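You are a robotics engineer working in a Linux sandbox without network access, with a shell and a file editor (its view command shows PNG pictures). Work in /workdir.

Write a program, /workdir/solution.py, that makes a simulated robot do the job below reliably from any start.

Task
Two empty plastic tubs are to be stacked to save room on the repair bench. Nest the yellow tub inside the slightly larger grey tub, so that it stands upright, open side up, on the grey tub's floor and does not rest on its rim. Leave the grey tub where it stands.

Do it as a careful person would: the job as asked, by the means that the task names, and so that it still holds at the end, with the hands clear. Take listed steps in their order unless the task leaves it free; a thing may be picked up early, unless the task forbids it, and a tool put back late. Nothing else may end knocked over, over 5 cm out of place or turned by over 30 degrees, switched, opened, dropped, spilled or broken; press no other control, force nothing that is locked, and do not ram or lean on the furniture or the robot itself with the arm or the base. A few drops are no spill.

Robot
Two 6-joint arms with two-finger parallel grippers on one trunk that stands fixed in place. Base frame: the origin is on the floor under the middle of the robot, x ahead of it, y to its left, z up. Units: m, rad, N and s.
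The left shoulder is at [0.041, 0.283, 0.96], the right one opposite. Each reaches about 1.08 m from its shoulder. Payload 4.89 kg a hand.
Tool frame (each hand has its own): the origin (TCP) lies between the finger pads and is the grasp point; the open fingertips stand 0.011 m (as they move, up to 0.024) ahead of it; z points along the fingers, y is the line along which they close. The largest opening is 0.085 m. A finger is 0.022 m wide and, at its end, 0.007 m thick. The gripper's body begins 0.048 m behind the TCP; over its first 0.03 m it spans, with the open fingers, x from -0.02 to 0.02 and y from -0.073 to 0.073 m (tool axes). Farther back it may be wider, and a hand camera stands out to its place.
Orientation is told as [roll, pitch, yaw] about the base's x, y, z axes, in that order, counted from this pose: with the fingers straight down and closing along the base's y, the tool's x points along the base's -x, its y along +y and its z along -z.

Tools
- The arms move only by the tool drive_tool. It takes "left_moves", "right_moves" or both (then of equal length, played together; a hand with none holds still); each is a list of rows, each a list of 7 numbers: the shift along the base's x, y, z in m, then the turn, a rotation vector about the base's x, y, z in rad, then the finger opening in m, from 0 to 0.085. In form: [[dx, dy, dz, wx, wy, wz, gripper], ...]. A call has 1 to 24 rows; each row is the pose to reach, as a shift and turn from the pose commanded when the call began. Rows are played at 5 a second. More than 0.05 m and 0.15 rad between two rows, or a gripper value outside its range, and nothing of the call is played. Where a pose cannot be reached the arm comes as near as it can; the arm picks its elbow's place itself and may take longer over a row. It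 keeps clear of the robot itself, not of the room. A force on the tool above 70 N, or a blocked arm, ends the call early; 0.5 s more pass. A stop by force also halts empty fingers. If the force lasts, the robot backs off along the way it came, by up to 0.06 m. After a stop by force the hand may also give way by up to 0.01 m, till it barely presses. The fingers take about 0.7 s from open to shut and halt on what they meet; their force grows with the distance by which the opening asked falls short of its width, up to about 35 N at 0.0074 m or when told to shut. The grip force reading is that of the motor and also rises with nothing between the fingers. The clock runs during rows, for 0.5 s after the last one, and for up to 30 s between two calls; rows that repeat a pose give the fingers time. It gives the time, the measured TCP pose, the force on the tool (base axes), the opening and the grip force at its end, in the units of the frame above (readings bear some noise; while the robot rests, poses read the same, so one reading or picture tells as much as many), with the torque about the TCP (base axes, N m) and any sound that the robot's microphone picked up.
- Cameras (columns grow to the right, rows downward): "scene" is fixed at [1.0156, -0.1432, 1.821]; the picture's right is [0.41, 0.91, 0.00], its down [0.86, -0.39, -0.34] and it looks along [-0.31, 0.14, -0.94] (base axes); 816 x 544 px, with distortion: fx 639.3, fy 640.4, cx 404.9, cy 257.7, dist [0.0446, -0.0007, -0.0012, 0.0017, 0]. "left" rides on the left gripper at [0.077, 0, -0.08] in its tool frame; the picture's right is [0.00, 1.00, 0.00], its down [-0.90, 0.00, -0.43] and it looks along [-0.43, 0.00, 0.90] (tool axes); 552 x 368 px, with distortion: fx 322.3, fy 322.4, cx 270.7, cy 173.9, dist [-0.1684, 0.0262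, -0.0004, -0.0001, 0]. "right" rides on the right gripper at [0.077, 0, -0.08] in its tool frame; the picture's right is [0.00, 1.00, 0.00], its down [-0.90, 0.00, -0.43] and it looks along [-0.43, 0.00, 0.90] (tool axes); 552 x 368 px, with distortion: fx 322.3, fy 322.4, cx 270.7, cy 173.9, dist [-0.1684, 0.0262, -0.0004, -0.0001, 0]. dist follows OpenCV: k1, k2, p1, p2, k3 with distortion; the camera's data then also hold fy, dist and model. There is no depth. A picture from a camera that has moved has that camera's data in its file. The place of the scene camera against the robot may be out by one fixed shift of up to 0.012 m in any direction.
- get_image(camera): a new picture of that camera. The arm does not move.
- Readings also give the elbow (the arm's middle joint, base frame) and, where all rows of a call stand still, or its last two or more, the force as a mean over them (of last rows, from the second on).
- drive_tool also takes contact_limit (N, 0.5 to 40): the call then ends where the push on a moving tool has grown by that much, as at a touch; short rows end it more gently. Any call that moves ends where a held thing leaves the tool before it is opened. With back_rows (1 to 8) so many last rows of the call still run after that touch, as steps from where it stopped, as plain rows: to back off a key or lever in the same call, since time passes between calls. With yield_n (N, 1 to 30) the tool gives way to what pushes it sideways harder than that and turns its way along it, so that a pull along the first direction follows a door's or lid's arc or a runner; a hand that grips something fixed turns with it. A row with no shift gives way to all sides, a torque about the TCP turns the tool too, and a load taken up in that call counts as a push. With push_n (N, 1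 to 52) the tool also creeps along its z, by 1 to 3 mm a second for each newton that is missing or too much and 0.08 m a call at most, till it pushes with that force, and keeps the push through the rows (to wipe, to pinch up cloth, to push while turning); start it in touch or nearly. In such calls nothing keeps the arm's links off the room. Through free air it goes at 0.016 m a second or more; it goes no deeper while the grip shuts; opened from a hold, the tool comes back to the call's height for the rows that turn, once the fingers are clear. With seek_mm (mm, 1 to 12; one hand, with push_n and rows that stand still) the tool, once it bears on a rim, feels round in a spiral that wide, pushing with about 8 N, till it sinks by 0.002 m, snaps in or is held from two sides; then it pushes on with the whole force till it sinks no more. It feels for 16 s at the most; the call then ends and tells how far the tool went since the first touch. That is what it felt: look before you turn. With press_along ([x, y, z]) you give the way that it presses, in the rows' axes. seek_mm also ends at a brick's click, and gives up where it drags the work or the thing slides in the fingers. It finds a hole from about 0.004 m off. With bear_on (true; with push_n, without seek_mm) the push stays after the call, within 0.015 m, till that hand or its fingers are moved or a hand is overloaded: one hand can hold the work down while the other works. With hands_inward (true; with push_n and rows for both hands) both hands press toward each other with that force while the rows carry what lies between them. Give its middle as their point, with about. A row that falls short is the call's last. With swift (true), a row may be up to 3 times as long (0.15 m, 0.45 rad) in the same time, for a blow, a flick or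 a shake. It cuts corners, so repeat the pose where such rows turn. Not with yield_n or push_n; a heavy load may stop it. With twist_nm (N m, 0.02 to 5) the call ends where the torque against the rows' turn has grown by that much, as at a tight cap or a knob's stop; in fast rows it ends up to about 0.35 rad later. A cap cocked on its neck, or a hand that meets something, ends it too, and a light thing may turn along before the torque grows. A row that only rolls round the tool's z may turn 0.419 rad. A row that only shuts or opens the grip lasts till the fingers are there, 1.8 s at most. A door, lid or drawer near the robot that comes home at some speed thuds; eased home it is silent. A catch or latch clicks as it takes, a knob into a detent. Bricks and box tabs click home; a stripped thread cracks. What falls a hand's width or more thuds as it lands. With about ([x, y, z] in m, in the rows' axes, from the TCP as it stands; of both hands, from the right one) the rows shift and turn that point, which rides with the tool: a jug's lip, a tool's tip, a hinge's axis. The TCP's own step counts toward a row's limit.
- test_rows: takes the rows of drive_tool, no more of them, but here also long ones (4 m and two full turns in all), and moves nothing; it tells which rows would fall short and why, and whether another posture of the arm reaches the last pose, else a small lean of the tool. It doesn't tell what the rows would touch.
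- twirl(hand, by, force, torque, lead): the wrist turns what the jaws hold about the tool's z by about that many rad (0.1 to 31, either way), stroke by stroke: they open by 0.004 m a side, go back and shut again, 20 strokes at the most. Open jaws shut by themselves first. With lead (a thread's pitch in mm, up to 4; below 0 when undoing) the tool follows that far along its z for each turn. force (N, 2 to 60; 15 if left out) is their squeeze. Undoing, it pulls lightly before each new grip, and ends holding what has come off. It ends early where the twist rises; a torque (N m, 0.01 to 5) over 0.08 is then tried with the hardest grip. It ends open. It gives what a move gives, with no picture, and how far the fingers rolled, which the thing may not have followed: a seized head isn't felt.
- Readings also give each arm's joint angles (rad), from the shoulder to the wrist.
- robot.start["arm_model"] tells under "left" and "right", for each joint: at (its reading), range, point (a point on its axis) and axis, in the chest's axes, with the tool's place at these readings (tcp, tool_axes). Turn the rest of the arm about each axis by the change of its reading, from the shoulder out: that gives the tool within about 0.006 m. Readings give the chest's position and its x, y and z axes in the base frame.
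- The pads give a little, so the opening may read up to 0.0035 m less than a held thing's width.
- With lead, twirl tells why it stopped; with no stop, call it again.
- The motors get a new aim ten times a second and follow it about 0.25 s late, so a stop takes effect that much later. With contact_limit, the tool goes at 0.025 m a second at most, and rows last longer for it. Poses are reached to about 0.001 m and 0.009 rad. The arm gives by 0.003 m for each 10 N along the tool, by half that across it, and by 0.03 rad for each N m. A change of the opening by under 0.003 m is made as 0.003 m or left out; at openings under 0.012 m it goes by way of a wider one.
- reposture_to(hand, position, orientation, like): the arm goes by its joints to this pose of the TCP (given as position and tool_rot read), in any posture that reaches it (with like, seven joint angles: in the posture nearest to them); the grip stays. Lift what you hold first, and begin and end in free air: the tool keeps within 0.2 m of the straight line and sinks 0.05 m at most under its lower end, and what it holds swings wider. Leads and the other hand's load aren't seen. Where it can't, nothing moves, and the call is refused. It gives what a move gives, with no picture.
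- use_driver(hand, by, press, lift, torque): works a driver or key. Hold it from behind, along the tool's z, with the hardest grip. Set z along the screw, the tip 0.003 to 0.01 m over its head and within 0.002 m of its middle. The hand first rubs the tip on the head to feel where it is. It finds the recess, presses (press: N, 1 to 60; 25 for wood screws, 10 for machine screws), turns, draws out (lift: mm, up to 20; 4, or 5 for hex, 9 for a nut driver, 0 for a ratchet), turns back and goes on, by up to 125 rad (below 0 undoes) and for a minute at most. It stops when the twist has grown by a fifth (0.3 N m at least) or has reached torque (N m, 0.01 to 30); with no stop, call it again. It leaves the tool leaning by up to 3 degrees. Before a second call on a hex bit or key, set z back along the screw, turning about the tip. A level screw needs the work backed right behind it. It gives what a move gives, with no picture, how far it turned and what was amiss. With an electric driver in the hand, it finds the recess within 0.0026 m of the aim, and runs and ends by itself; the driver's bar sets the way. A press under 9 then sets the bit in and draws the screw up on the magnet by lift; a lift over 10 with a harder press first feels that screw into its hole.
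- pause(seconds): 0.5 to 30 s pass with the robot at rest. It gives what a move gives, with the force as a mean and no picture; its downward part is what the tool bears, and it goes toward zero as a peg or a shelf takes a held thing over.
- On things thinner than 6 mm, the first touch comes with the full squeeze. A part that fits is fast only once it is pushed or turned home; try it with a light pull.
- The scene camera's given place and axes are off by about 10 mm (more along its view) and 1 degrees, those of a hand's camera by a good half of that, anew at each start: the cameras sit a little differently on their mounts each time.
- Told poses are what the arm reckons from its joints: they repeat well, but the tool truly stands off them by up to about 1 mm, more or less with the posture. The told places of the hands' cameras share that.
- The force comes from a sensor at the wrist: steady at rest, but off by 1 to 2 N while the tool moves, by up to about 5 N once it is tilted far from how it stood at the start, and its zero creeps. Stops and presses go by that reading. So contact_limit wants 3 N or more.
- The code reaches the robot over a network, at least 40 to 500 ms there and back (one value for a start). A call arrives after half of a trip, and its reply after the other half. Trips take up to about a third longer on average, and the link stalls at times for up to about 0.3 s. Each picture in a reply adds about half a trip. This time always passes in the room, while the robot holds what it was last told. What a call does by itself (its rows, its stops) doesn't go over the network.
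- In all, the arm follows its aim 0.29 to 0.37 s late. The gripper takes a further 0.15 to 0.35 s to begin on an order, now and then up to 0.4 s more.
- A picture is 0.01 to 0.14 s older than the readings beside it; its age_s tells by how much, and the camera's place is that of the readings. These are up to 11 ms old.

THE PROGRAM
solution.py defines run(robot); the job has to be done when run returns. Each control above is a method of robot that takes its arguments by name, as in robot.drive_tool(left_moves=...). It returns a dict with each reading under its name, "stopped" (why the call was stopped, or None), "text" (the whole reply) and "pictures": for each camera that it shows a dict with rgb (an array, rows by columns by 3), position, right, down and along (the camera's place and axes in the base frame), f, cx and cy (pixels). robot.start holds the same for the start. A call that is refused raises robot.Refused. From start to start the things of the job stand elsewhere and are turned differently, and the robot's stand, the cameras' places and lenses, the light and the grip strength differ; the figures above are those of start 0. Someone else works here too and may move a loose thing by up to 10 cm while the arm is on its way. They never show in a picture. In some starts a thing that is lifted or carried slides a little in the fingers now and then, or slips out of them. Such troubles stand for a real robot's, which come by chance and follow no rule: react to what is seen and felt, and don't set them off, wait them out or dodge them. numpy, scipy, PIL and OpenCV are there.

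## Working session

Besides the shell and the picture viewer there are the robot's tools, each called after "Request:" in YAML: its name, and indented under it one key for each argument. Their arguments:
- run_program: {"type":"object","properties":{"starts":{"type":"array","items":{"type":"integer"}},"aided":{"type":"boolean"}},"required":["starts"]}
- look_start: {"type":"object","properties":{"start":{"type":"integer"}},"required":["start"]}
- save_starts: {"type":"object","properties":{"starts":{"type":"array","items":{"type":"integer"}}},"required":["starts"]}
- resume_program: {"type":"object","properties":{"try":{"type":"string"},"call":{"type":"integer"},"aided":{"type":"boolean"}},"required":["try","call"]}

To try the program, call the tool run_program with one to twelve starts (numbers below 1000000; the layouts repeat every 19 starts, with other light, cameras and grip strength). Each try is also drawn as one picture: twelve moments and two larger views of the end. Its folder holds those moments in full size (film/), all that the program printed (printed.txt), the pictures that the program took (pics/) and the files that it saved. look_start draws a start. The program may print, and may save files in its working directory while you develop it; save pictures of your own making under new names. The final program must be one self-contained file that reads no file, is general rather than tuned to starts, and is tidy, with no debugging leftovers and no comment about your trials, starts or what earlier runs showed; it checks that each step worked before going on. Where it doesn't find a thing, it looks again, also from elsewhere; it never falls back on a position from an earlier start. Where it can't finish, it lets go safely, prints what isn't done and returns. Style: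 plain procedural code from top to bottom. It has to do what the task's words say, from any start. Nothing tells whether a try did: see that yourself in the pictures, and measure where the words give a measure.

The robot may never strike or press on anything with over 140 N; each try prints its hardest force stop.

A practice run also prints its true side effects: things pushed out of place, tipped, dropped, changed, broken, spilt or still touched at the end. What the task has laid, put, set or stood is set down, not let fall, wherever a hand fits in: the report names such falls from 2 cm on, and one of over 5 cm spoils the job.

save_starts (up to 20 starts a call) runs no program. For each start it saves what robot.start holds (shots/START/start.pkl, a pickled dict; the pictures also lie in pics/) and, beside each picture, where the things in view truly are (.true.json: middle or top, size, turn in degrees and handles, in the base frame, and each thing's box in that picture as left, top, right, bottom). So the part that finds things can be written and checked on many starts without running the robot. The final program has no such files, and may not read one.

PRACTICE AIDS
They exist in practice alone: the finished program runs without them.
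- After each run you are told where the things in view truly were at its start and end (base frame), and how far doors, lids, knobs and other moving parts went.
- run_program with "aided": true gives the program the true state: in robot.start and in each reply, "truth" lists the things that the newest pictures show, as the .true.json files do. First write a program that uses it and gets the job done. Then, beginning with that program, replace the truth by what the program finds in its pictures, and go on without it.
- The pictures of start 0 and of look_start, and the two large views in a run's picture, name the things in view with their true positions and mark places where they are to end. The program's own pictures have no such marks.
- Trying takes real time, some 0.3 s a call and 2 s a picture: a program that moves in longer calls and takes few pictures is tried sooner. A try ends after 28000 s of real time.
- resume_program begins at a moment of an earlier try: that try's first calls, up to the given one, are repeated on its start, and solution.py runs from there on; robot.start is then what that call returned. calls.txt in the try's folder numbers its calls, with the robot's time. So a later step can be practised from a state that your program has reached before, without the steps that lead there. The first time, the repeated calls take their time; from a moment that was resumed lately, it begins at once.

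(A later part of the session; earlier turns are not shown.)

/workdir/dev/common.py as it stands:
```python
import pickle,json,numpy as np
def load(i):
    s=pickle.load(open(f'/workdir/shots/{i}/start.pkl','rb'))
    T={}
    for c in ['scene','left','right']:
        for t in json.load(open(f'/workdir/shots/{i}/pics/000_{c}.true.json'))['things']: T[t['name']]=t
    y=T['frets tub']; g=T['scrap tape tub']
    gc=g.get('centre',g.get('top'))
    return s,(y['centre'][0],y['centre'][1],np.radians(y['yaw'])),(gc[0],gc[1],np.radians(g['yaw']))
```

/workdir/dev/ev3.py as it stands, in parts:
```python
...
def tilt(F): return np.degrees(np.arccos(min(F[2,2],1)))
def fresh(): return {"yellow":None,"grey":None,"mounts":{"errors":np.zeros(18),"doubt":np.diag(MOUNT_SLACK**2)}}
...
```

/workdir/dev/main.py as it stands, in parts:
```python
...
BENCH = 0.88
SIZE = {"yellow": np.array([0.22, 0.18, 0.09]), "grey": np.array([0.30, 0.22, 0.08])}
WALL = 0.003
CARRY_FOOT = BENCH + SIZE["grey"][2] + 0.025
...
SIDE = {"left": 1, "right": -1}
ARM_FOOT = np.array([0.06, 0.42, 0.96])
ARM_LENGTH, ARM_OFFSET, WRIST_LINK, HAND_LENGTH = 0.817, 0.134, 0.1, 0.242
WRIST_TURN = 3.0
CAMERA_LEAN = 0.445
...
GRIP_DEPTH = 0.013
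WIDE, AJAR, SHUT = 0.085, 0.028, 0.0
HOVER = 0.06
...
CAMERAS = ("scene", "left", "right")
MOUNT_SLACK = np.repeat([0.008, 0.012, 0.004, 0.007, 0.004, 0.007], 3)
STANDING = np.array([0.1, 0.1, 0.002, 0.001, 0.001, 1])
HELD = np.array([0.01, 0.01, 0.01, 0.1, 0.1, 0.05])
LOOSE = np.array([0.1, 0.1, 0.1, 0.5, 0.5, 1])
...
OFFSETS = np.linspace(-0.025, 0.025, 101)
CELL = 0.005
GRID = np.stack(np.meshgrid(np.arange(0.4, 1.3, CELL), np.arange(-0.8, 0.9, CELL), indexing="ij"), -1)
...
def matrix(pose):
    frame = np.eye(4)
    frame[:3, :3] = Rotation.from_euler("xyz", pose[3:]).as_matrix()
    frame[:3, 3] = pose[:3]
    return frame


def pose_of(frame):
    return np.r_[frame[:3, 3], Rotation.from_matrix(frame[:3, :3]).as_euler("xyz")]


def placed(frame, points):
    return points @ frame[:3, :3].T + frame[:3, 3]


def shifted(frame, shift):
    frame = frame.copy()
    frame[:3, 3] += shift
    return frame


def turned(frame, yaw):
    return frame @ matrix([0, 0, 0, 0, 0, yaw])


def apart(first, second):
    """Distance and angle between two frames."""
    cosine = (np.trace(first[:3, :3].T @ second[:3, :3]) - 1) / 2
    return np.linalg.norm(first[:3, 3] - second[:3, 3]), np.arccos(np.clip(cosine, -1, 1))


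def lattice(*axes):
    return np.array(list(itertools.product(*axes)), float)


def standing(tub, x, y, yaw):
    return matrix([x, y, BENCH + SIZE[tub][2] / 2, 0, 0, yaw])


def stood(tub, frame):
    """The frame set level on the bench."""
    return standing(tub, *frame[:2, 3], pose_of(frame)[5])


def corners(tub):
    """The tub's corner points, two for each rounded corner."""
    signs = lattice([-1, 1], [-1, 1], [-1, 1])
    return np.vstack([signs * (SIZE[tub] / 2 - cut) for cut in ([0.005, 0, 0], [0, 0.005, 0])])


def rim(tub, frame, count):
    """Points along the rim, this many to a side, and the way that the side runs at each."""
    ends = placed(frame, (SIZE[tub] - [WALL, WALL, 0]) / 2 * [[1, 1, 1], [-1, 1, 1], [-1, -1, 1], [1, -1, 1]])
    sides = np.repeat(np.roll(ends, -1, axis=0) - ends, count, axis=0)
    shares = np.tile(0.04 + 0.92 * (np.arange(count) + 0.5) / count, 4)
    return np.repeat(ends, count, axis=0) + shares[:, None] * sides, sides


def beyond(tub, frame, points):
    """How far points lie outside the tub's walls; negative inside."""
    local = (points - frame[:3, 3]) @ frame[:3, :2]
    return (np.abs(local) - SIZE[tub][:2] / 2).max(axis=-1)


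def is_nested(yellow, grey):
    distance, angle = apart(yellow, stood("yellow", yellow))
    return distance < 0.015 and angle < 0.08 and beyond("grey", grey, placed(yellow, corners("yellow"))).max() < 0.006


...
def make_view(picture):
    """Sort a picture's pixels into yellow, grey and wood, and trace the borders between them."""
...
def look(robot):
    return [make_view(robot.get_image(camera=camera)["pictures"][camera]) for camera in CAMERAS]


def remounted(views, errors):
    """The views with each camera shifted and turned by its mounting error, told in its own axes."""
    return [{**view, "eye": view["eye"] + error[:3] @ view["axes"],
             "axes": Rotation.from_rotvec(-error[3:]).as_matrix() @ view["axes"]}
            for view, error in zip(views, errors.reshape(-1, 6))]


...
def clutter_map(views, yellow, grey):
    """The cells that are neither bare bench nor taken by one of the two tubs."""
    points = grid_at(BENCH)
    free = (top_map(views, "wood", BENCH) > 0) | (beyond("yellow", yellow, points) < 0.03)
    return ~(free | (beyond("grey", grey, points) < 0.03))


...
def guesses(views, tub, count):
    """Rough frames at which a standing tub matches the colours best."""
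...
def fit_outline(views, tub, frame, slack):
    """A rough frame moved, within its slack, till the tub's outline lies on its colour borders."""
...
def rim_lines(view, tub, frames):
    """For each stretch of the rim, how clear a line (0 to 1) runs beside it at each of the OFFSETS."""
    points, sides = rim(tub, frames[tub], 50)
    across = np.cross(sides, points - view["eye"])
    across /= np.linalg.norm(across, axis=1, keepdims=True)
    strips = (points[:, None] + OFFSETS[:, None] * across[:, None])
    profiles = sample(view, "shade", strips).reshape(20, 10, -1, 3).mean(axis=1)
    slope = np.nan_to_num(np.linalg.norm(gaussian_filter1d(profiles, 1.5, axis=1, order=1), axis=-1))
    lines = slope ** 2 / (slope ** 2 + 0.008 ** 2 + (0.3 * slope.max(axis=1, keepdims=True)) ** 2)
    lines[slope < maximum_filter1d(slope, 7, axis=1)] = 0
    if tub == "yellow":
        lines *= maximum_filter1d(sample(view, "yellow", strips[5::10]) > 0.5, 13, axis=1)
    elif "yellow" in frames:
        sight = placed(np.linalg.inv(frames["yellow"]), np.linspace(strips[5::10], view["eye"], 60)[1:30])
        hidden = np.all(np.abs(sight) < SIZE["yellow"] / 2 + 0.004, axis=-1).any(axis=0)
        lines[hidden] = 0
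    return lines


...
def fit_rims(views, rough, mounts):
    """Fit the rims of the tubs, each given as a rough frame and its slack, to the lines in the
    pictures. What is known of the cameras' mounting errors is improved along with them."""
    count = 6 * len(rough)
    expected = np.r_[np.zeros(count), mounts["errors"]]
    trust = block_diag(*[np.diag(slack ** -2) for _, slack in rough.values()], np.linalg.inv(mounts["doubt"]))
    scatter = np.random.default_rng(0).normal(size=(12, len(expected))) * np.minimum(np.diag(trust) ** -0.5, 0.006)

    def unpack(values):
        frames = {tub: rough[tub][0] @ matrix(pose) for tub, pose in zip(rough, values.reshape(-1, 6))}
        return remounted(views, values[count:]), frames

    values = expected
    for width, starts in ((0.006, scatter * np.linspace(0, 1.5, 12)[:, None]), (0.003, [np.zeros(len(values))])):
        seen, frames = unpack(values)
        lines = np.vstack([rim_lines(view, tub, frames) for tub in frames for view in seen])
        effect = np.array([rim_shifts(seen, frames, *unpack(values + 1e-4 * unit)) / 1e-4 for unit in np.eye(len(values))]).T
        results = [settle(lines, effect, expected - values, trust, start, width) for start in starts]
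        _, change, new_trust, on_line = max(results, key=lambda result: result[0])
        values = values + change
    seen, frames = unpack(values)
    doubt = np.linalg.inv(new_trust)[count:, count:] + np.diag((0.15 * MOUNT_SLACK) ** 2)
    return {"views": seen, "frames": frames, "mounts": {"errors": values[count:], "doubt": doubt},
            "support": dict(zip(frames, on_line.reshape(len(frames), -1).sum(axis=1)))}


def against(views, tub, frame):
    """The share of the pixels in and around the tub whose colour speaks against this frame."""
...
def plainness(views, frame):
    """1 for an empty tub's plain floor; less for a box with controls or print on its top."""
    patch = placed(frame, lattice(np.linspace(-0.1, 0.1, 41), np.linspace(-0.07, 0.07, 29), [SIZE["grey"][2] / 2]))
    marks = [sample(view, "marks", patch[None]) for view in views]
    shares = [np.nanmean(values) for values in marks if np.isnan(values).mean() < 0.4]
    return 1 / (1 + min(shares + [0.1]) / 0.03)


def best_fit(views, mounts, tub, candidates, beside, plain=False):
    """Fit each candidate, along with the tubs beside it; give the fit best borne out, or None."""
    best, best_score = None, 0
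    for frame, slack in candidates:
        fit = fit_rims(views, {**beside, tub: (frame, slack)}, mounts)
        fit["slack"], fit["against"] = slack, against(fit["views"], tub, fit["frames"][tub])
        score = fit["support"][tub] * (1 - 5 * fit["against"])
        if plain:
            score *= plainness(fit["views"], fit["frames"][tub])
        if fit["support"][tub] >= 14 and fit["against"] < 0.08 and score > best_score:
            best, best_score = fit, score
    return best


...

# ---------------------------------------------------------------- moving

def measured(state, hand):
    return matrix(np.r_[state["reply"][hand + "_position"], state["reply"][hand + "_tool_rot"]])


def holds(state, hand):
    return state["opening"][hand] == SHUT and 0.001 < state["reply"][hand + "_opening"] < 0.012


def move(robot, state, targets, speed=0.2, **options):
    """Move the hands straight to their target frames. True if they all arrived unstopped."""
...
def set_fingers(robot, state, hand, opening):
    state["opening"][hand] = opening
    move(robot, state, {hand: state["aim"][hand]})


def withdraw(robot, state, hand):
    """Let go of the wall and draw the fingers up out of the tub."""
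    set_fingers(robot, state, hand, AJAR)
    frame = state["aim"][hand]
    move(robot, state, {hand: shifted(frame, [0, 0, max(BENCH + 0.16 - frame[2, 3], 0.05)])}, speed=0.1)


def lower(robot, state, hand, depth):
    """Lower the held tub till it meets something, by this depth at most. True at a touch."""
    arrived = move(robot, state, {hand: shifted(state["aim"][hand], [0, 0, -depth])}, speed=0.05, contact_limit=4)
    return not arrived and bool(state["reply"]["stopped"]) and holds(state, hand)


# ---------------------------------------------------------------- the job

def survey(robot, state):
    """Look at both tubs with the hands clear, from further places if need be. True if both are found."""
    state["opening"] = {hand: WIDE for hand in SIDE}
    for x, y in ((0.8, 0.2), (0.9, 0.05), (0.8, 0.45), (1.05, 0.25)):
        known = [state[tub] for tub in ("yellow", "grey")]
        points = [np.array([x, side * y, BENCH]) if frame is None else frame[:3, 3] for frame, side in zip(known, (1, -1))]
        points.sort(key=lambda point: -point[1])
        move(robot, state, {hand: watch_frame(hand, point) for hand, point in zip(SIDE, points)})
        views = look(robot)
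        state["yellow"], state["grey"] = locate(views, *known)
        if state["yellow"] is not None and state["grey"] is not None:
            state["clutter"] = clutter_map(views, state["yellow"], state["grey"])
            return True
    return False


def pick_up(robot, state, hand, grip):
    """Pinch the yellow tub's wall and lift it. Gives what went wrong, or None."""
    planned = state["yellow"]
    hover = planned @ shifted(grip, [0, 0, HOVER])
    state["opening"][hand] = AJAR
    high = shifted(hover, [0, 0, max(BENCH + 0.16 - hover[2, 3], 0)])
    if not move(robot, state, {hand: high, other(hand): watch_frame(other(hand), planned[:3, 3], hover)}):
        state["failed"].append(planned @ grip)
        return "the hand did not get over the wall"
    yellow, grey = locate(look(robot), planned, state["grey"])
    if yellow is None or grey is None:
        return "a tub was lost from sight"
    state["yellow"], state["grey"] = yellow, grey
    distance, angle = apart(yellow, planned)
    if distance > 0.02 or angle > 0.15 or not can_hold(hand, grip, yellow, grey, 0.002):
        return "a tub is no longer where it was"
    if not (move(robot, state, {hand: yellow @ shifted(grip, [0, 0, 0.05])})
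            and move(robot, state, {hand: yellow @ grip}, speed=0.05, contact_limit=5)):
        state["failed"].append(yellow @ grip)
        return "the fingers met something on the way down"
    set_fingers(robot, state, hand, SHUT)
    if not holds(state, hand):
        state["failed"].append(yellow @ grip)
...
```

View /tmp/s.png

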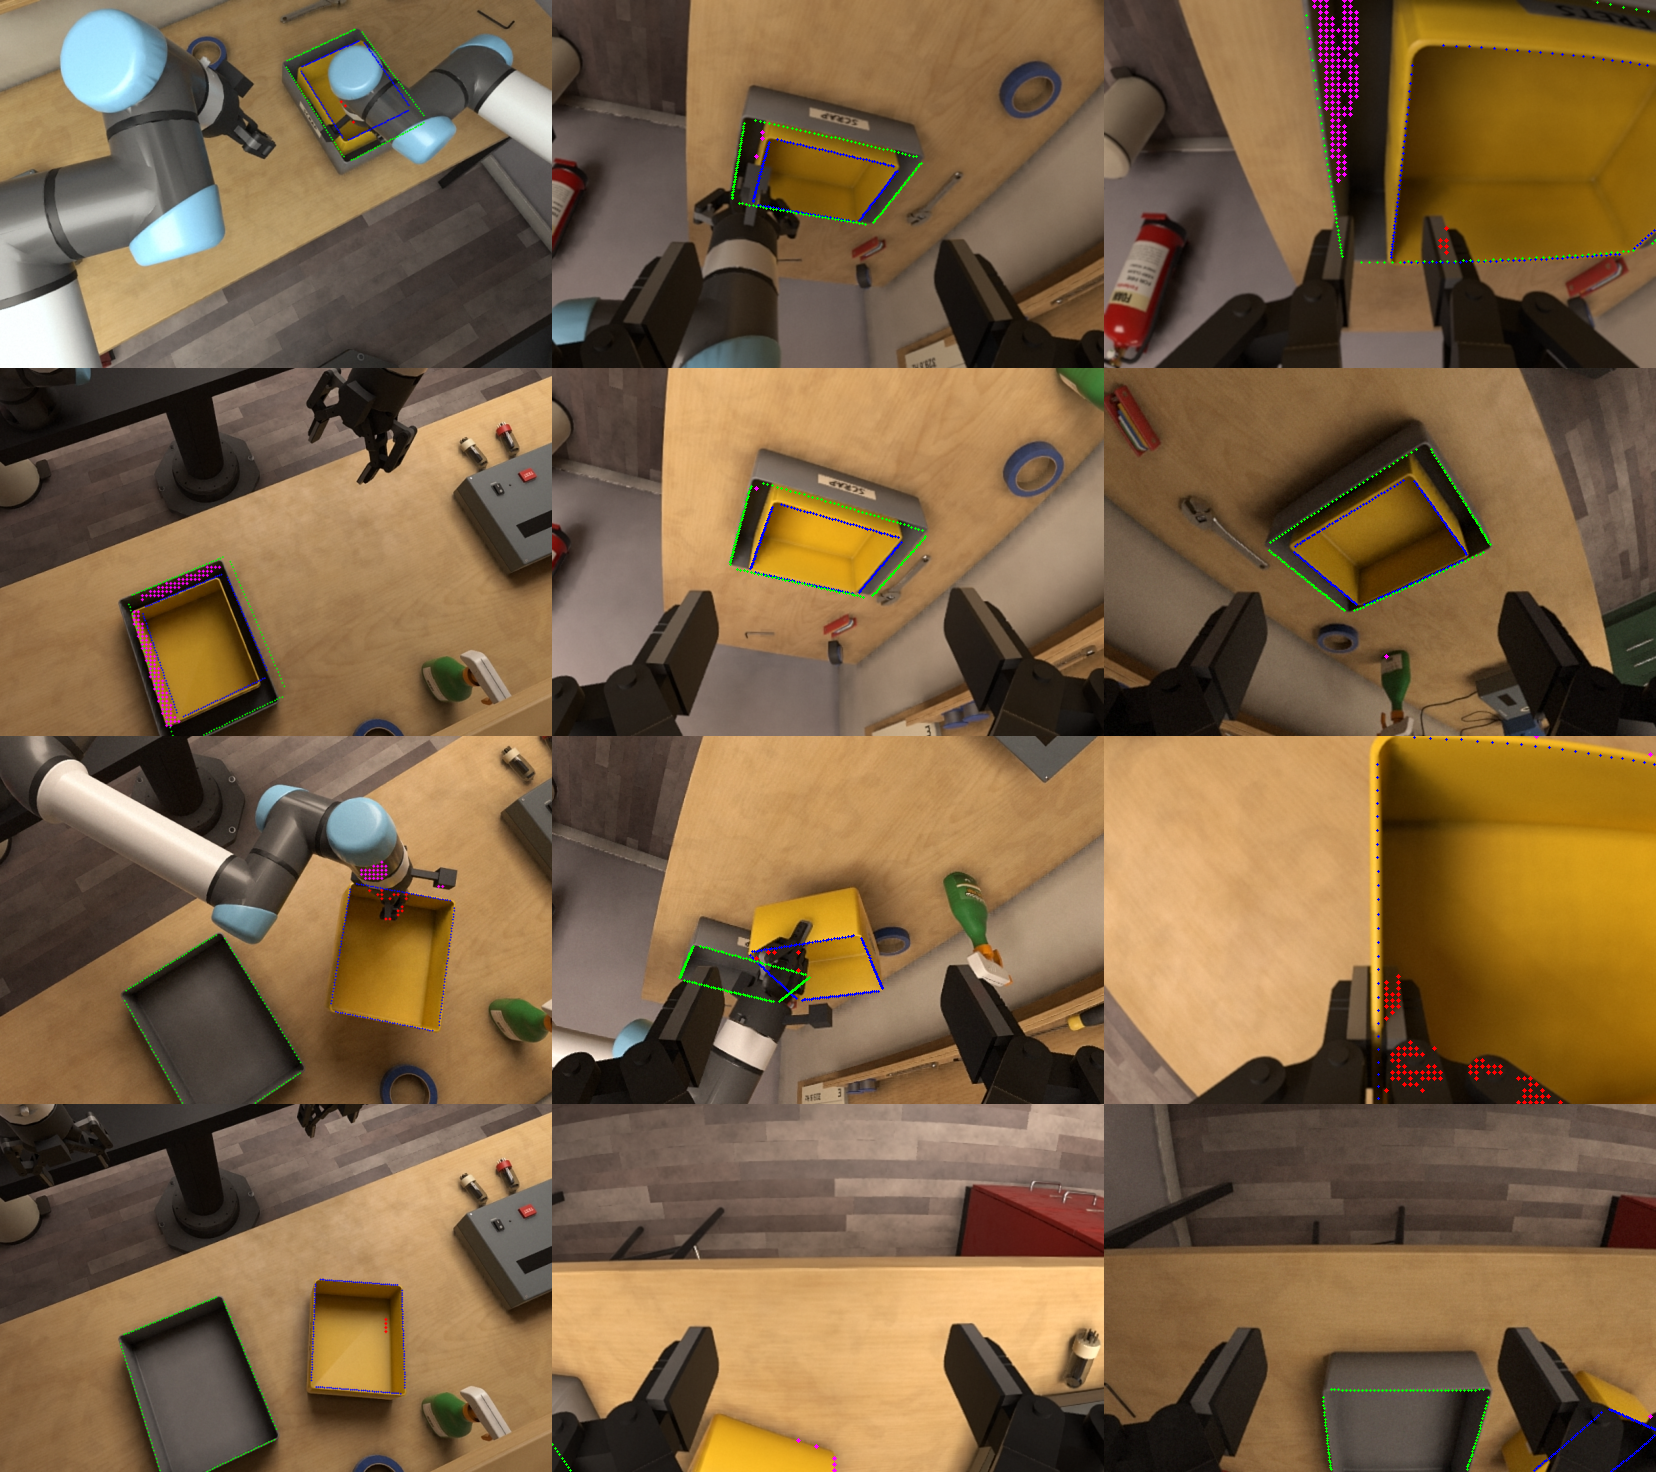

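```bash
cd /workdir/dev; python - <<'EOF'
s=open('main.py').read()
def rep(a,b):
    global s
    assert s.count(a)==1,(a,s.count(a)); s=s.replace(a,b)
rep('''    scatter = np.random.default_rng(0).normal(size=(12, len(expected))) * np.minimum(np.diag(trust) ** -0.5, 0.006)
''','''    spread = np.r_[np.minimum(np.diag(trust)[:count] ** -0.5, 0.006), np.diag(mounts["doubt"]) ** 0.5]
    scatter = np.random.default_rng(0).normal(size=(40, len(spread))) * np.linspace(0, 1.5, 40)[:, None] * spread
''')
rep("for width, starts in ((0.006, scatter * np.linspace(0, 1.5, 12)[:, None]), (0.003, [np.zeros(len(values))])):","for width, starts in ((0.005, scatter), (0.003, scatter[:1])):")
rep("    strips = (points[:, None] + OFFSETS[:, None] * across[:, None])","    strips = points[:, None] + OFFSETS[:, None] * across[:, None]")
a=s.index('def best_fit')
s=s[:a]+'''def best_fit(views, mounts, tub, frames, slack, beside, plain=False):
    """Fit each rough frame, along with the tubs beside it; give the fit best borne out, or None."""
    fits = []
    for frame in frames:
        fit = fit_rims(views, {**beside, tub: (frame, slack)}, mounts)
        fit["slack"], fit["against"] = slack, against(fit["views"], tub, fit["frames"][tub])
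        fit["score"] = fit["support"][tub] * (1 - 5 * fit["against"])
        if plain:
            fit["score"] *= plainness(fit["views"], fit["frames"][tub])
        if fit["support"][tub] >= 14 and fit["against"] < 0.09:
            fits.append(fit)
    return max(fits, key=lambda fit: fit["score"], default=None)


def find_yellow(views, mounts, last, held):
    """Fit the yellow tub as it is held, or else as standing; if that fits badly, at any lean."""
    seen = remounted(views, mounts["errors"])
    guess = guesses(seen, "yellow", 1)[0]
    if held:
        frames = [last, fit_outline(seen, "yellow", last, LOOSE)]
    else:
        frames = [guess, turned(guess, np.pi / 2)] + ([] if last is None else [stood("yellow", last)])
        frames = [fit_outline(seen, "yellow", frame, STANDING) for frame in frames]
    fit = best_fit(views, mounts, "yellow", frames, HELD if held else STANDING, {})
    if fit and fit["against"] < 0.02:
        return fit
    leans = ((0, 0), (0.4, 0), (-0.4, 0), (0, 0.4), (0, -0.4))
    frames = [fit_outline(seen, "yellow", guess @ matrix([0, 0, 0.05, *lean, yaw]), LOOSE)
              for lean, yaw in itertools.product(leans, np.arange(4) * np.pi / 4)]
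    leaning = best_fit(views, mounts, "yellow", frames, LOOSE, {})
    return leaning if leaning and (not fit or leaning["score"] > 1.15 * fit["score"]) else fit


def find_grey(views, mounts, last, beside):
    """Fit the grey tub: near where it last stood, if that is known."""
    seen = remounted(views, mounts["errors"])
    frames = guesses(seen, "grey", 3)
    if last is not None:
        frames = [last] + [frame for frame in frames if apart(frame, last)[0] < 0.2]
    frames += [fit_outline(seen, "grey", frame, STANDING) for frame in frames]
    return best_fit(views, mounts, "grey", [stood("grey", frame) for frame in frames], STANDING, beside, last is None)


def locate(views, state, held=False):
    """Bring the tubs' frames in the state up to date. Gives the names of the tubs that were found."""
    last = state["yellow"]
    fit = find_yellow(views, state["mounts"], last, held)
    beside = {"yellow": (fit["frames"]["yellow"], fit["slack"])} if fit else {}
    fit = find_grey(views, state["mounts"], state["grey"], beside) or fit
    if not fit:
        return set()
    state.update(fit["frames"], mounts=fit["mounts"])
    if last is not None and state["yellow"][:3, 0] @ last[:3, 0] < 0:
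        state["yellow"] = turned(state["yellow"], np.pi)
    return set(fit["frames"])


# ---------------------------------------------------------------- planning

def other(hand):
    return "left" if hand == "right" else "right"


def posture(hand, frame):
    """The hand's heading, counted on as the wrist turns, and how much reach (m) the arm has to spare."""
    up = frame[:3, 2]
    wrist = frame[:3, 3] + HAND_LENGTH * up - ARM_FOOT * [1, SIDE[hand], 1]
    radius = np.hypot(wrist[0], wrist[1])
    bearing = np.arctan2(wrist[1], wrist[0]) + SIDE[hand] * np.arcsin(min(ARM_OFFSET / radius, 1))
    ahead = np.array([np.cos(bearing), np.sin(bearing), 0])
    link = ahead * up[2] - [0, 0, ahead @ up]
    link /= np.linalg.norm(link)
    turn = np.arctan2(-frame[:3, 1] @ link, frame[:3, 0] @ link)
    forearm_end = wrist - WRIST_LINK * link
    stretch = np.hypot(forearm_end @ ahead, forearm_end[2])
    return bearing + turn, min(ARM_LENGTH - stretch, 0.15 * (WRIST_TURN - abs(turn)), radius - 0.28, up[2] - 0.62)


def spare_reach(hand, frame):
    return posture(hand, frame)[1]


def hand_pose(hand, frame):
    """The frame as a pose whose yaw follows the wrist, so that no path crosses the wrist's stop."""
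    pose = pose_of(frame)
    pose[5] += 2 * np.pi * np.rint((posture(hand, frame)[0] - pose[5]) / (2 * np.pi))
    return pose


def watch_frame(hand, point, keep_off=None):
    """A frame on the hand's own side from which its camera looks down at the point."""
    back = np.array([0.5, 0.75 * SIDE[hand]]) - point[:2]
    back /= np.linalg.norm(back)
    for distance in np.arange(0.25, 0.7, 0.04):
        pitch = CAMERA_LEAN - np.arctan2(distance + 0.1, 1.32 - point[2])
        frame = matrix([*(point[:2] + distance * back), 1.28, 0, pitch, np.arctan2(-back[1], -back[0])])
        roomy = keep_off is None or np.linalg.norm(frame[:2, 3] - keep_off[:2, 3]) > 0.28
        if roomy and spare_reach(hand, frame) > 0.02:
            break
    return frame


def wall_grips():
    """Grips on each wall with their costs, cheapest first. Leaning along the wall lengthens the reach."""
    grips = []
    for wall, way, lean, along in itertools.product(range(4), (1, -1), (0, 0.25, -0.25, 0.44, 0.6), (0, 0.045, -0.045)):
        place = [(SIZE["yellow"][wall % 2] - WALL) / 2, along, SIZE["yellow"][2] / 2 - GRIP_DEPTH]
        grip = turned(np.eye(4), wall * np.pi / 2) @ matrix([*place, 0, lean, way * np.pi / 2])
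        grips.append((2 * lean ** 2 + (lean < 0) * 0.2 + (lean > 0.5) * 4 + (along != 0) * 6, grip))
    return sorted(grips, key=lambda item: item[0])


FINGERS = lattice([-0.012, 0, 0.012], [-0.024, -0.019, -0.014, 0.014, 0.019, 0.024], np.linspace(-0.026, 0.04, 7))
FOOTPRINT = lattice(np.linspace(-0.5, 0.5, 9), np.linspace(-0.5, 0.5, 7), [0]) * (SIZE["yellow"] + 0.03)


def lifted(yellow):
    """The yellow tub's frame, raised straight up till it clears the grey tub's rim."""
    return shifted(yellow, [0, 0, max(CARRY_FOOT - placed(yellow, corners("yellow"))[:, 2].min(), 0)])


def can_hold(hand, grip, yellow, grey, spare):
    """Whether the hand reaches this grip, set down and lifted, with its fingers off the grey tub."""
    if spare_reach(hand, yellow @ grip) < spare or spare_reach(hand, lifted(yellow) @ grip) < spare:
        return False
    fingers = placed(yellow @ grip, FINGERS)
    low = fingers[fingers[:, 2] < BENCH + SIZE["grey"][2] + 0.004]
    return not np.any(np.abs(beyond("grey", grey, low) + WALL / 2) < 0.006)


def cluttered(clutter, points):
    cells = np.clip(np.rint((points[:, :2] - GRID[0, 0]) / CELL).astype(int), 0, np.array(clutter.shape) - 1)
    return clutter[cells[:, 0], cells[:, 1]].mean()


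def nest_goals(grey):
    """The two ways round in which the yellow tub stands in the middle of the grey one, at no cost."""
    nest = shifted(stood("yellow", grey), [0, 0, WALL])
    return [(0, nest), (0, turned(nest, np.pi))]


def staging_goals(grey, clutter):
    """Bare spots on the bench from which one arm can nest the tub with ease, with their costs."""
    easy = [(hand, grip) for hand in SIDE for cost, grip in wall_grips() if cost < 0.5
            and any(can_hold(hand, grip, nest, grey, 0.03) for _, nest in nest_goals(grey))]
    goals = []
    for x, y, yaw in lattice(np.arange(0.66, 0.92, 0.03), np.arange(-0.3, 0.31, 0.03), np.arange(4) * np.pi / 4):
        spot = standing("yellow", x, y, yaw)
        footprint = placed(spot, FOOTPRINT)
        if (beyond("grey", grey, footprint).min() > 0.025 and cluttered(clutter, footprint) < 0.02
                and any(can_hold(hand, grip, spot, grey, 0.05) for hand, grip in easy)):
            goals += [(2 * apart(spot, grey)[0], frame) for frame in (spot, turned(spot, np.pi))]
    return goals


def best_goal(hand, grip, goals, state, spare):
    """The cost and the frame of the goal with the shortest, least turning and clearest carry."""
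    start = hand_pose(hand, state["yellow"] @ grip)
    options = []
    for cost, goal in goals:
        if can_hold(hand, grip, goal, state["grey"], spare):
            end = hand_pose(hand, goal @ grip)
            options.append((cost + 0.3 * abs(end[5] - start[5]) + apart(state["yellow"], goal)[0], end, goal))
    best = (np.inf, None)
    for cost, end, goal in sorted(options, key=lambda option: option[0])[:6]:
        swept = [placed(matrix(pose) @ np.linalg.inv(grip), FOOTPRINT) for pose in np.linspace(start, end, 10)]
        cost += 10 * cluttered(state["clutter"], np.vstack(swept))
        if cost < best[0]:
            best = (cost, goal)
    return best


def choose_grip(state):
    """The best hand and grip that take the tub to the nest, else to a staging spot; or None."""
    yellow, grey, clutter = state["yellow"], state["grey"], state["clutter"]
    best_cost, best = np.inf, None
    for extra, spare, staged in ((0, 0.025, False), (2.5, 0.025, True), (7, 0.008, False), (8, 0.008, True)):
        if best_cost < extra:
            break
        goals = staging_goals(grey, clutter) if staged else nest_goals(grey)
        for (cost, grip), hand in itertools.product(wall_grips(), SIDE):
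            frame = yellow @ grip
            cost += extra + 2 * cluttered(clutter, placed(frame, FINGERS * [2, 2, 0]))
            cost += 5 * sum(apart(frame, tried)[0] < 0.03 for tried in state["failed"])
            if cost < best_cost and can_hold(hand, grip, yellow, grey, spare):
                cost += best_goal(hand, grip, goals, state, max(spare, 0.015))[0]
                if cost < best_cost:
                    best_cost, best = cost, (hand, grip)
    return best


'''
old=open('main_v1.py').read()
s+=old[old.index('# ---------------------------------------------------------------- moving'):old.index('# ---------------------------------------------------------------- the job')]
s+='''# ---------------------------------------------------------------- the job

def survey(robot, state):
    """Look at both tubs with the hands clear, from further places if need be. Gives those not found."""
    state["opening"] = {hand: WIDE for hand in SIDE}
    for x, y in ((0.8, 0.2), (0.9, 0.05), (0.8, 0.45), (1.05, 0.25)):
        points = [np.array([x, side * y, BENCH]) if state[tub] is None else state[tub][:3, 3] for tub, side in zip(SIZE, (1, -1))]
        points.sort(key=lambda point: -point[1])
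        move(robot, state, {hand: watch_frame(hand, point) for hand, point in zip(SIDE, points)})
        views = look(robot)
        missing = set(SIZE) - locate(views, state)
        if not missing:
            state["clutter"] = clutter_map(views, state["yellow"], state["grey"])
            break
        state.update({tub: None for tub in missing}, mounts=AS_TOLD)
    return missing


def pick_up(robot, state, hand, grip):
    """Pinch the yellow tub's wall and lift it. Gives what went wrong, or None."""
    planned = state["yellow"]
    hover = planned @ shifted(grip, [0, 0, HOVER])
    state["opening"][hand] = AJAR
    high = shifted(hover, [0, 0, max(BENCH + 0.16 - hover[2, 3], 0)])
    if not move(robot, state, {hand: high, other(hand): watch_frame(other(hand), planned[:3, 3], hover)}):
        return "the hand did not get over the wall"
    if "yellow" not in locate(look(robot), state):
        return "the yellow tub was lost from sight"
    yellow = state["yellow"]
    distance, angle = apart(yellow, planned)
    if distance > 0.02 or angle > 0.15 or not can_hold(hand, grip, yellow, state["grey"], 0.002):
        return "a tub is not where it was"
    if not (move(robot, state, {hand: yellow @ shifted(grip, [0, 0, 0.05])})
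            and move(robot, state, {hand: yellow @ grip}, speed=0.05, contact_limit=5)):
        return "the fingers met something on the way down"
    set_fingers(robot, state, hand, SHUT)
    if not holds(state, hand):
        return "the fingers missed the wall"
    return None


def carry(robot, state, hand, grip):
    """Lift the tub over its goal, line it up by sight and set it down. Gives what went wrong, or None."""
    origin = state["yellow"]
    move(robot, state, {hand: lifted(origin) @ grip}, speed=0.1)
    for _ in range(10):
        if not holds(state, hand):
            return "the tub slipped out of the fingers"
        state["yellow"] = measured(state, hand) @ np.linalg.inv(grip)
        seen = locate(look(robot), state, held=True) == set(SIZE)
        grip = np.linalg.inv(state["yellow"]) @ measured(state, hand)
        goal = best_goal(hand, grip, nest_goals(state["grey"]), state, 0.005)[1]
        if goal is None:
            goal = best_goal(hand, grip, staging_goals(state["grey"], state["clutter"]), state, 0.012)[1]
        if goal is None:
            break
        over = lifted(goal)
        distance, angle = apart(state["yellow"], over)
        targets = {hand: over @ grip}
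        if distance > 0.03 or not seen:
            targets[other(hand)] = watch_frame(other(hand), goal[:3, 3] + [0, 0, 0.06], targets[hand])
        if not move(robot, state, targets, speed=0.12) or not seen or distance > 0.008 or angle > 0.06:
            continue
        if lower(robot, state, hand, over[2, 3] - goal[2, 3] + 0.02) and apart(state["aim"][hand], goal @ grip)[0] < 0.02:
            state["yellow"] = goal
            return None
        if holds(state, hand):
            move(robot, state, {hand: over @ grip}, speed=0.1)
    if holds(state, hand):
        move(robot, state, {hand: lifted(origin) @ grip}, speed=0.12)
        lower(robot, state, hand, 0.15)
    return "the tub could not be lined up with a place to set it down"


def nest_tub(robot, state):
    """Work till the tub is seen to be nested. Gives what is left undone, or None."""
    locate([make_view(robot.start["pictures"][camera]) for camera in CAMERAS], state)
    state["mounts"] = AS_TOLD
    for tries_left in range(12, -1, -1):
        missing = survey(robot, state)
        if missing:
            return "the %s tub was not found" % " tub and the ".join(sorted(missing))
        if is_nested(state["yellow"], state["grey"]):
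            return None
        if not tries_left:
            return "the yellow tub is not inside the grey tub after several tries"
        choice = choose_grip(state)
        if choice is None:
            return "no wall of the yellow tub can be reached"
        hand, grip = choice
        tried = state["yellow"] @ grip
        trouble = pick_up(robot, state, hand, grip)
        if trouble:
            state["failed"].append(tried)
        else:
            trouble = carry(robot, state, hand, grip)
        if trouble:
            print("Looking again: %s." % trouble)
        withdraw(robot, state, hand)


def run(robot):
    state = {"reply": robot.start, "opening": {hand: WIDE for hand in SIDE},
             "yellow": None, "grey": None, "mounts": AS_TOLD, "failed": []}
    state["aim"] = {hand: measured(state, hand) for hand in SIDE}
    try:
        undone = nest_tub(robot, state)
    except robot.Refused as refusal:
        undone = "the tubs are not nested, as a move was refused (%s)" % refusal
        for hand in SIDE:
            state["aim"][hand] = measured(state, hand)
            if holds(state, hand):
                lower(robot, state, hand, 0.15)
                withdraw(robot, state, hand)
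    print("Not done: %s." % undone if undone else "Done: the yellow tub stands on the grey tub's floor.")
'''
rep('''STANDING = np.array(''','''AS_TOLD = {"errors": np.zeros(len(MOUNT_SLACK)), "doubt": np.diag(MOUNT_SLACK ** 2)}
STANDING = np.array(''')
open('main.py','w').write(s)
EOF
cat > t3.py <<'EOF'
from common import *
from ev3 import *
import time
for i in range(19):
    s,y,g=load(i); t=time.time()
    views=[make_view(s['pictures'][c]) for c in CAMERAS]
    st=fresh(); st['failed']=[]; ok=locate(views,st); Y,G=st['yellow'],st['grey']
    def err(F,t):
        if F is None: return None
        p=pose_of(F); return np.round([(p[0]-t[0])*1000,(p[1]-t[1])*1000,np.degrees((p[5]-t[2]+np.pi/2)%np.pi-np.pi/2),tilt(F)],1)
    t1=time.time()-t; t=time.time()
    st['clutter']=clutter_map(views,Y,G); ch=choose_grip(st)
    direct=best_goal(*ch,nest_goals(G),st,0.005)
    sg='' if direct[1] is not None else np.round(pose_of(best_goal(*ch,staging_goals(G,st['clutter']),st,0.012)[1])[[0,1,5]],2)
    print(i,np.round(y,2),np.round(g[:2],2),'Y',err(Y,y),'G',err(G,g),'%.1fs'%t1,ch[0],np.round(pose_of(ch[1])[[0,1,4,5]],2),'%.2f'%direct[0],sg,'%.1fs'%(time.time()-t))
EOF
OMP_NUM_THREADS=1 python t3.py; python show.py 004_start0:12 | cut -c1-150
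```

```text
0 [ 0.91  0.11 -0.49] [ 0.87 -0.22] Y [-1.2 -2.3 -0.9  0. ] G [-5.7 -4.2 -1.1  0. ] 2.7s left [ 0.11  0.    0.   -1.57] inf [0.9  0.03 3.14] 0.5s
1 [0.78 0.25 2.62] [ 0.82 -0.1 ] Y [ 9.2  4.  -0.5  0. ] G [ 7.7  0.4 -0.8  0. ] 1.0s left [ 0.11  0.    0.25 -1.57] 0.51  0.0s
2 [ 0.8   0.31 -1.27] [ 0.82 -0.22] Y [11.8  4.1  0.6  0. ] G [11.4  4.1 -0.1  0. ] 2.7s left [0.   0.09 0.   3.14] inf [0.81 0.06 1.57] 0.7s
3 [0.91 0.08 2.46] [ 0.82 -0.31] Y [-6.3  1.1  0.   0. ] G [-2.1 -0.9  0.3  0. ] 1.0s left [0.11 0.   0.   1.57] inf [ 0.84 -0.    2.36] 0.7s
4 [ 0.92  0.28 -1.61] [ 0.86 -0.17] Y [-0.9 -5.3  0.4  0. ] G [ 1.5 -2.7 -0.1  0. ] 1.0s left [0.   0.09 0.   3.14] inf [0.81 0.09 1.57] 0.4s
5 [0.88 0.08 2.39] [ 0.82 -0.25] Y [-1.5 -2.2 -0.   0. ] G [ 1.2 -3.   0.   0. ] 1.0s right [0.11 0.   0.44 1.57] 0.56  0.0s
6 [ 0.75  0.2  -1.5 ] [ 0.69 -0.12] Y [-0.3  2.7  0.1  0. ] G [ 0.6  3.8 -0.2  0. ] 1.1s left [ 0.11  0.    0.   -1.57] 0.77  0.0s
7 [0.7  0.35 0.38] [ 0.82 -0.13] Y [ 7.3  0.  -0.2  0.4] G [-0.1 25.1 -0.   0. ] 2.5s left [ 0.11  0.    0.25 -1.57] 0.58  0.0s
8 [0.78 0.1  0.68] [ 0.87 -0.22] Y [-0.2  1.4 -0.8  0. ] G [-1.6  1.8 -0.4  0. ] 2.6s right [-0.11  0.    0.   -1.57] 0.54  0.0s
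9 [ 0.82 -0.01  3.02] [ 0.87 -0.29] Y [-0.8  5.7  0.5  0. ] G [-1.8  5.1  0.   0. ] 2.7s right [-0.11  0.    0.   -1.57] 0.32  0.0s
10 [0.71 0.08 0.03] [ 0.68 -0.17] Y [-3.  -4.4  0.2  0. ] G [-2.3 -3.8 -0.   0. ] 1.0s left [-0.11  0.    0.   -1.57] 0.28  0.0s
11 [0.75 0.25 3.  ] [ 0.82 -0.27] Y [ 0.6 -1.2  0.3  0. ] G [ 1.9  1.8 -0.1  0. ] 1.0s right [-0.11  0.    0.44 -1.57] 0.60  0.0s
12 [ 0.86  0.07 -0.63] [ 0.78 -0.22] Y [-8.1  2.9  0.8  5.6] G [-3.7 -1.2  0.1  0. ] 2.6s right [0.11 0.   0.44 1.57] 0.50  0.0s
13 [ 0.95  0.14 -1.48] [ 0.82 -0.28] Y [ 9.6  1.  -1.2  0. ] G [ 2.9  3.3 -0.6  0. ] 1.0s left [ 0.    0.09  0.44 -0.  ] inf [ 0.84 -0.    1.57] 0.4s
14 [0.79 0.07 3.05] [ 0.87 -0.16] Y [ 0.1 -8.7  0.2  0.7] G [ 1.1 -8.2  0.1  0. ] 2.6s right [ 0.11  0.    0.   -1.57] 0.27  0.0s
15 [ 0.89 -0.02 -1.78] [ 0.82 -0.28] Y [ 0.6 -0.8  0.3  0. ] G [-1.5  1.1 -0.   0. ] 1.0s right [-0.11  0.    0.25  1.57] 0.67  0.0s
16 [ 0.75  0.15 -2.71] [ 0.82 -0.24] Y [ 0.3 -4.3 -0.7  0. ] G [-0.1 -7.7 -0.3  0. ] 2.5s right [-0.11  0.    0.   -1.57] 0.53  0.0s
17 [0.72 0.08 1.17] [ 0.69 -0.22] Y [-2.6 -3.3 -0.1  0. ] G [-2.3 -3.6  0.2  0. ] 2.5s right [0.11 0.   0.   1.57] 0.67  0.0s
18 [ 0.8   0.36 -2.69] [ 0.71 -0.12] Y [1.  0.7 0.7 0. ] G [ 3.1 -0.7  0.3  0. ] 1.1s left [-0.11  0.    0.   -1.57] 0.62  0.0s
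004_start0:12   {'yellow', 'grey'} [-1  4  1] yaw 0.0 tilt 0.0/0 [-2  1  1] yaw -0.0 2.3s y60/0.033 y35/0.218 y60/0.033 y45/0.062 y45/0.057 y27/0.204 
```

```bash
cd /workdir/dev; python - <<'EOF'
s=open('main.py').read()
a='cost += 5 * sum(apart(frame, tried)[0] < 0.03 for tried in state["failed"])'
assert a in s
s=s.replace(a,'cost += sum(apart(frame, tried)[0] < 0.03 for tried in state["failed"]) ** 2')
open('main.py','w').write(s)
EOF
cat > t4.py <<'EOF'
from common import *
from ev3 import *
rng=np.random.default_rng(0); n=bad=0
for i in range(19):
    s,y,g=load(i)
    views=[make_view(s['pictures'][c]) for c in CAMERAS]
    Y0,G0=standing('yellow',*y),standing('grey',*g); C=clutter_map(views,Y0,G0); out=[]
    for which in 'yg':
      for a in np.arange(6)*np.pi/3:
        d=[0.1*np.cos(a),0.1*np.sin(a),0]
        Y=turned(shifted(Y0,d),rng.normal()*0.2) if which=='y' else Y0
        G=turned(shifted(G0,d),rng.normal()*0.2) if which=='g' else G0
        if beyond('grey',G,rim('yellow',Y,10)[0]).min()<0.005: out.append('-'); continue
        st=dict(yellow=Y,grey=G,clutter=C,failed=[]); legs=''
        for k in range(4):
            ch=choose_grip(st)
            if ch is None: legs+='X'; break
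            legs+=ch[0][0]
            if best_goal(*ch,nest_goals(G),st,0.005)[1] is not None: break
            st['yellow']=best_goal(*ch,staging_goals(G,C),st,0.012)[1]
        n+=1; bad+='X' in legs; out.append(legs)
    print(i,np.round(y,2),np.round(g[:2],2),out,flush=True)
print(n,bad)
EOF
OMP_NUM_THREADS=1 python t4.py
```

```text
0 [ 0.91  0.11 -0.49] [ 0.87 -0.22] ['lr', 'lr', 'lr', 'r', 'r', 'r', 'lr', '-', 'l', 'l', 'lr', 'lr']
1 [0.78 0.25 2.62] [ 0.82 -0.1 ] ['l', 'l', 'l', 'l', 'l', 'l', 'lr', 'l', 'l', 'l', 'l', 'lr']
2 [ 0.8   0.31 -1.27] [ 0.82 -0.22] ['lr', 'lr', 'lr', 'r', 'lr', 'lr', 'lr', 'l', 'l', 'l', 'lr', 'lr']
3 [0.91 0.08 2.46] [ 0.82 -0.31] ['lr', 'lr', 'lr', 'r', 'r', 'r', 'lr', 'lr', 'lr', 'lr', 'lr', 'lr']
4 [ 0.92  0.28 -1.61] [ 0.86 -0.17] ['lr', 'lr', 'lr', 'lr', 'lr', 'lr', 'lr', 'lr', 'll', 'lr', 'lr', 'lr']
5 [0.88 0.08 2.39] [ 0.82 -0.25] ['lr', 'lr', 'r', 'r', 'r', '-', 'r', '-', '-', 'l', 'r', 'r']
6 [ 0.75  0.2  -1.5 ] [ 0.69 -0.12] ['l', 'l', 'l', 'l', 'l', '-', 'l', '-', 'l', 'l', 'l', 'l']
7 [0.7  0.35 0.38] [ 0.82 -0.13] ['l', 'l', 'l', 'l', 'l', 'l', 'lr', 'l', 'l', 'l', 'l', 'lr']
8 [0.78 0.1  0.68] [ 0.87 -0.22] ['lr', 'lr', 'r', 'r', '-', '-', 'r', '-', 'r', 'r', 'r', 'r']
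9 [ 0.82 -0.01  3.02] [ 0.87 -0.29] ['r', 'r', 'r', 'r', '-', '-', 'r', '-', '-', 'r', 'r', 'r']
10 [0.71 0.08 0.03] [ 0.68 -0.17] ['l', 'l', 'l', 'r', '-', '-', 'r', '-', '-', 'l', 'l', 'r']
11 [0.75 0.25 3.  ] [ 0.82 -0.27] ['lr', 'lr', 'lr', 'r', 'r', 'r', 'r', 'r', 'l', 'r', 'r', 'r']
12 [ 0.86  0.07 -0.63] [ 0.78 -0.22] ['r', 'lr', 'l', 'r', '-', '-', 'r', '-', '-', 'l', 'r', 'r']
13 [ 0.95  0.14 -1.48] [ 0.82 -0.28] ['lr', 'lr', 'lr', 'r', 'lr', 'r', 'lr', 'lr', 'lr', 'lr', 'lr', 'lr']
14 [0.79 0.07 3.05] [ 0.87 -0.16] ['r', 'r', 'r', 'r', '-', '-', 'r', '-', '-', '-', 'r', 'r']
15 [ 0.89 -0.02 -1.78] [ 0.82 -0.28] ['r', 'r', 'r', 'r', '-', '-', 'r', '-', '-', 'r', 'r', 'r']
16 [ 0.75  0.15 -2.71] [ 0.82 -0.24] ['lr', 'lr', 'r', 'r', 'r', 'r', 'r', 'r', 'l', 'r', 'r', 'r']
17 [0.72 0.08 1.17] [ 0.69 -0.22] ['r', 'r', 'r', 'l', '-', '-', 'r', '-', '-', 'l', 'r', 'r']
18 [ 0.8   0.36 -2.69] [ 0.71 -0.12] ['l', 'l', 'l', 'l', 'l', 'l', 'l', 'l', 'l', 'l', 'l', 'l']
194 0
```

```bash
cd /workdir/dev; cat > wrap.py <<'EOF'


# ======== practice wrapper ========
import pickle, time
_run, _locate, _choose, _move, _against, _fit = run, locate, choose_grip, move, against, fit_rims
_L = {"T": {}, "pics": {}, "log": [], "t": 0, "j": []}
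class _R:
    def __init__(s, r): s.r = r; s.start = r.start; s.Refused = r.Refused; s.note(r.start)
    def note(s, o):
        for t in o.get("truth", []): _L["T"][t["name"]] = t
        _L["pics"].update(o.get("pictures", {})); _L["t"] = o.get("t", _L["t"])
    def __getattr__(s, n):
        def f(**k):
            o = getattr(s.r, n)(**k); s.note(o); return o
        return f
def _err(F, t):
    if F is None: return "None"
    p = pose_of(F); s = "%s t%.1f y%.1f" % (np.round(p[:3], 3), np.degrees(np.arccos(min(F[2, 2], 1))), np.degrees(p[5]))
    if t:
        c = t.get("centre") or [*t["top"][:2], 0.92]
        s += " ERR %s %.1f tt%s" % (np.round((p[:3] - c) * 1000).astype(int), (np.degrees(p[5]) - t["yaw"] + 90) % 180 - 90, t.get("tilt"))
    return s
def fit_rims(*a):
    _L["f"] = _fit(*a); return _L["f"]
def against(views, tub, frame):
    o = _against(views, tub, frame); _L["j"].append((tub[0], _L["f"]["support"][tub], o)); return o
def locate(views, state, held=False):
    t0 = time.process_time(); _L["j"] = []; y, g, m = state["yellow"], state["grey"], state["mounts"]
    o = _locate(views, state, held)
    b = [max([j for j in _L["j"] if j[0] == c] or [(c, 0, 0)], key=lambda j: j[1] * (1 - 5 * j[2])) for c in "yg"]
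    print("[%.0f] LOC%d%s %s Y %s | G %s | %.1fs %s" % (_L["t"], len(_L["log"]), " held" if held else "", "" if len(o) == 2 else "ONLY %s" % o, _err(state["yellow"], _L["T"].get("frets tub")), _err(state["grey"], _L["T"].get("scrap tape tub")), time.process_time() - t0, " ".join("%s%d/%.2f" % j for j in b)))
    _L["log"].append(dict(pics=dict(_L["pics"]), T=dict(_L["T"]), y=y, g=g, mounts=m, held=held))
    return o
def choose_grip(state):
    t0 = time.process_time(); o = _choose(state)
    print("   PLAN", o and (o[0], np.round(pose_of(o[1]), 3)), "%.1fs" % (time.process_time() - t0)); return o
def move(robot, state, targets, speed=0.2, **k):
    ok = _move(robot, state, targets, speed, **k); r = state["reply"]
    if not ok:
        print("   MOVE!", {h: (np.round(pose_of(t), 3).tolist(), r[h + "_position"], r[h + "_opening"], r[h + "_force"]) for h, t in targets.items()}, (r["stopped"] or "")[:70])
    return ok
def run(robot):
    try: _run(_R(robot))
    finally: pickle.dump(_L["log"], open("log.pkl", "wb"))
EOF
cat main.py wrap.py > ../solution.py
```

```text
(no output)
```

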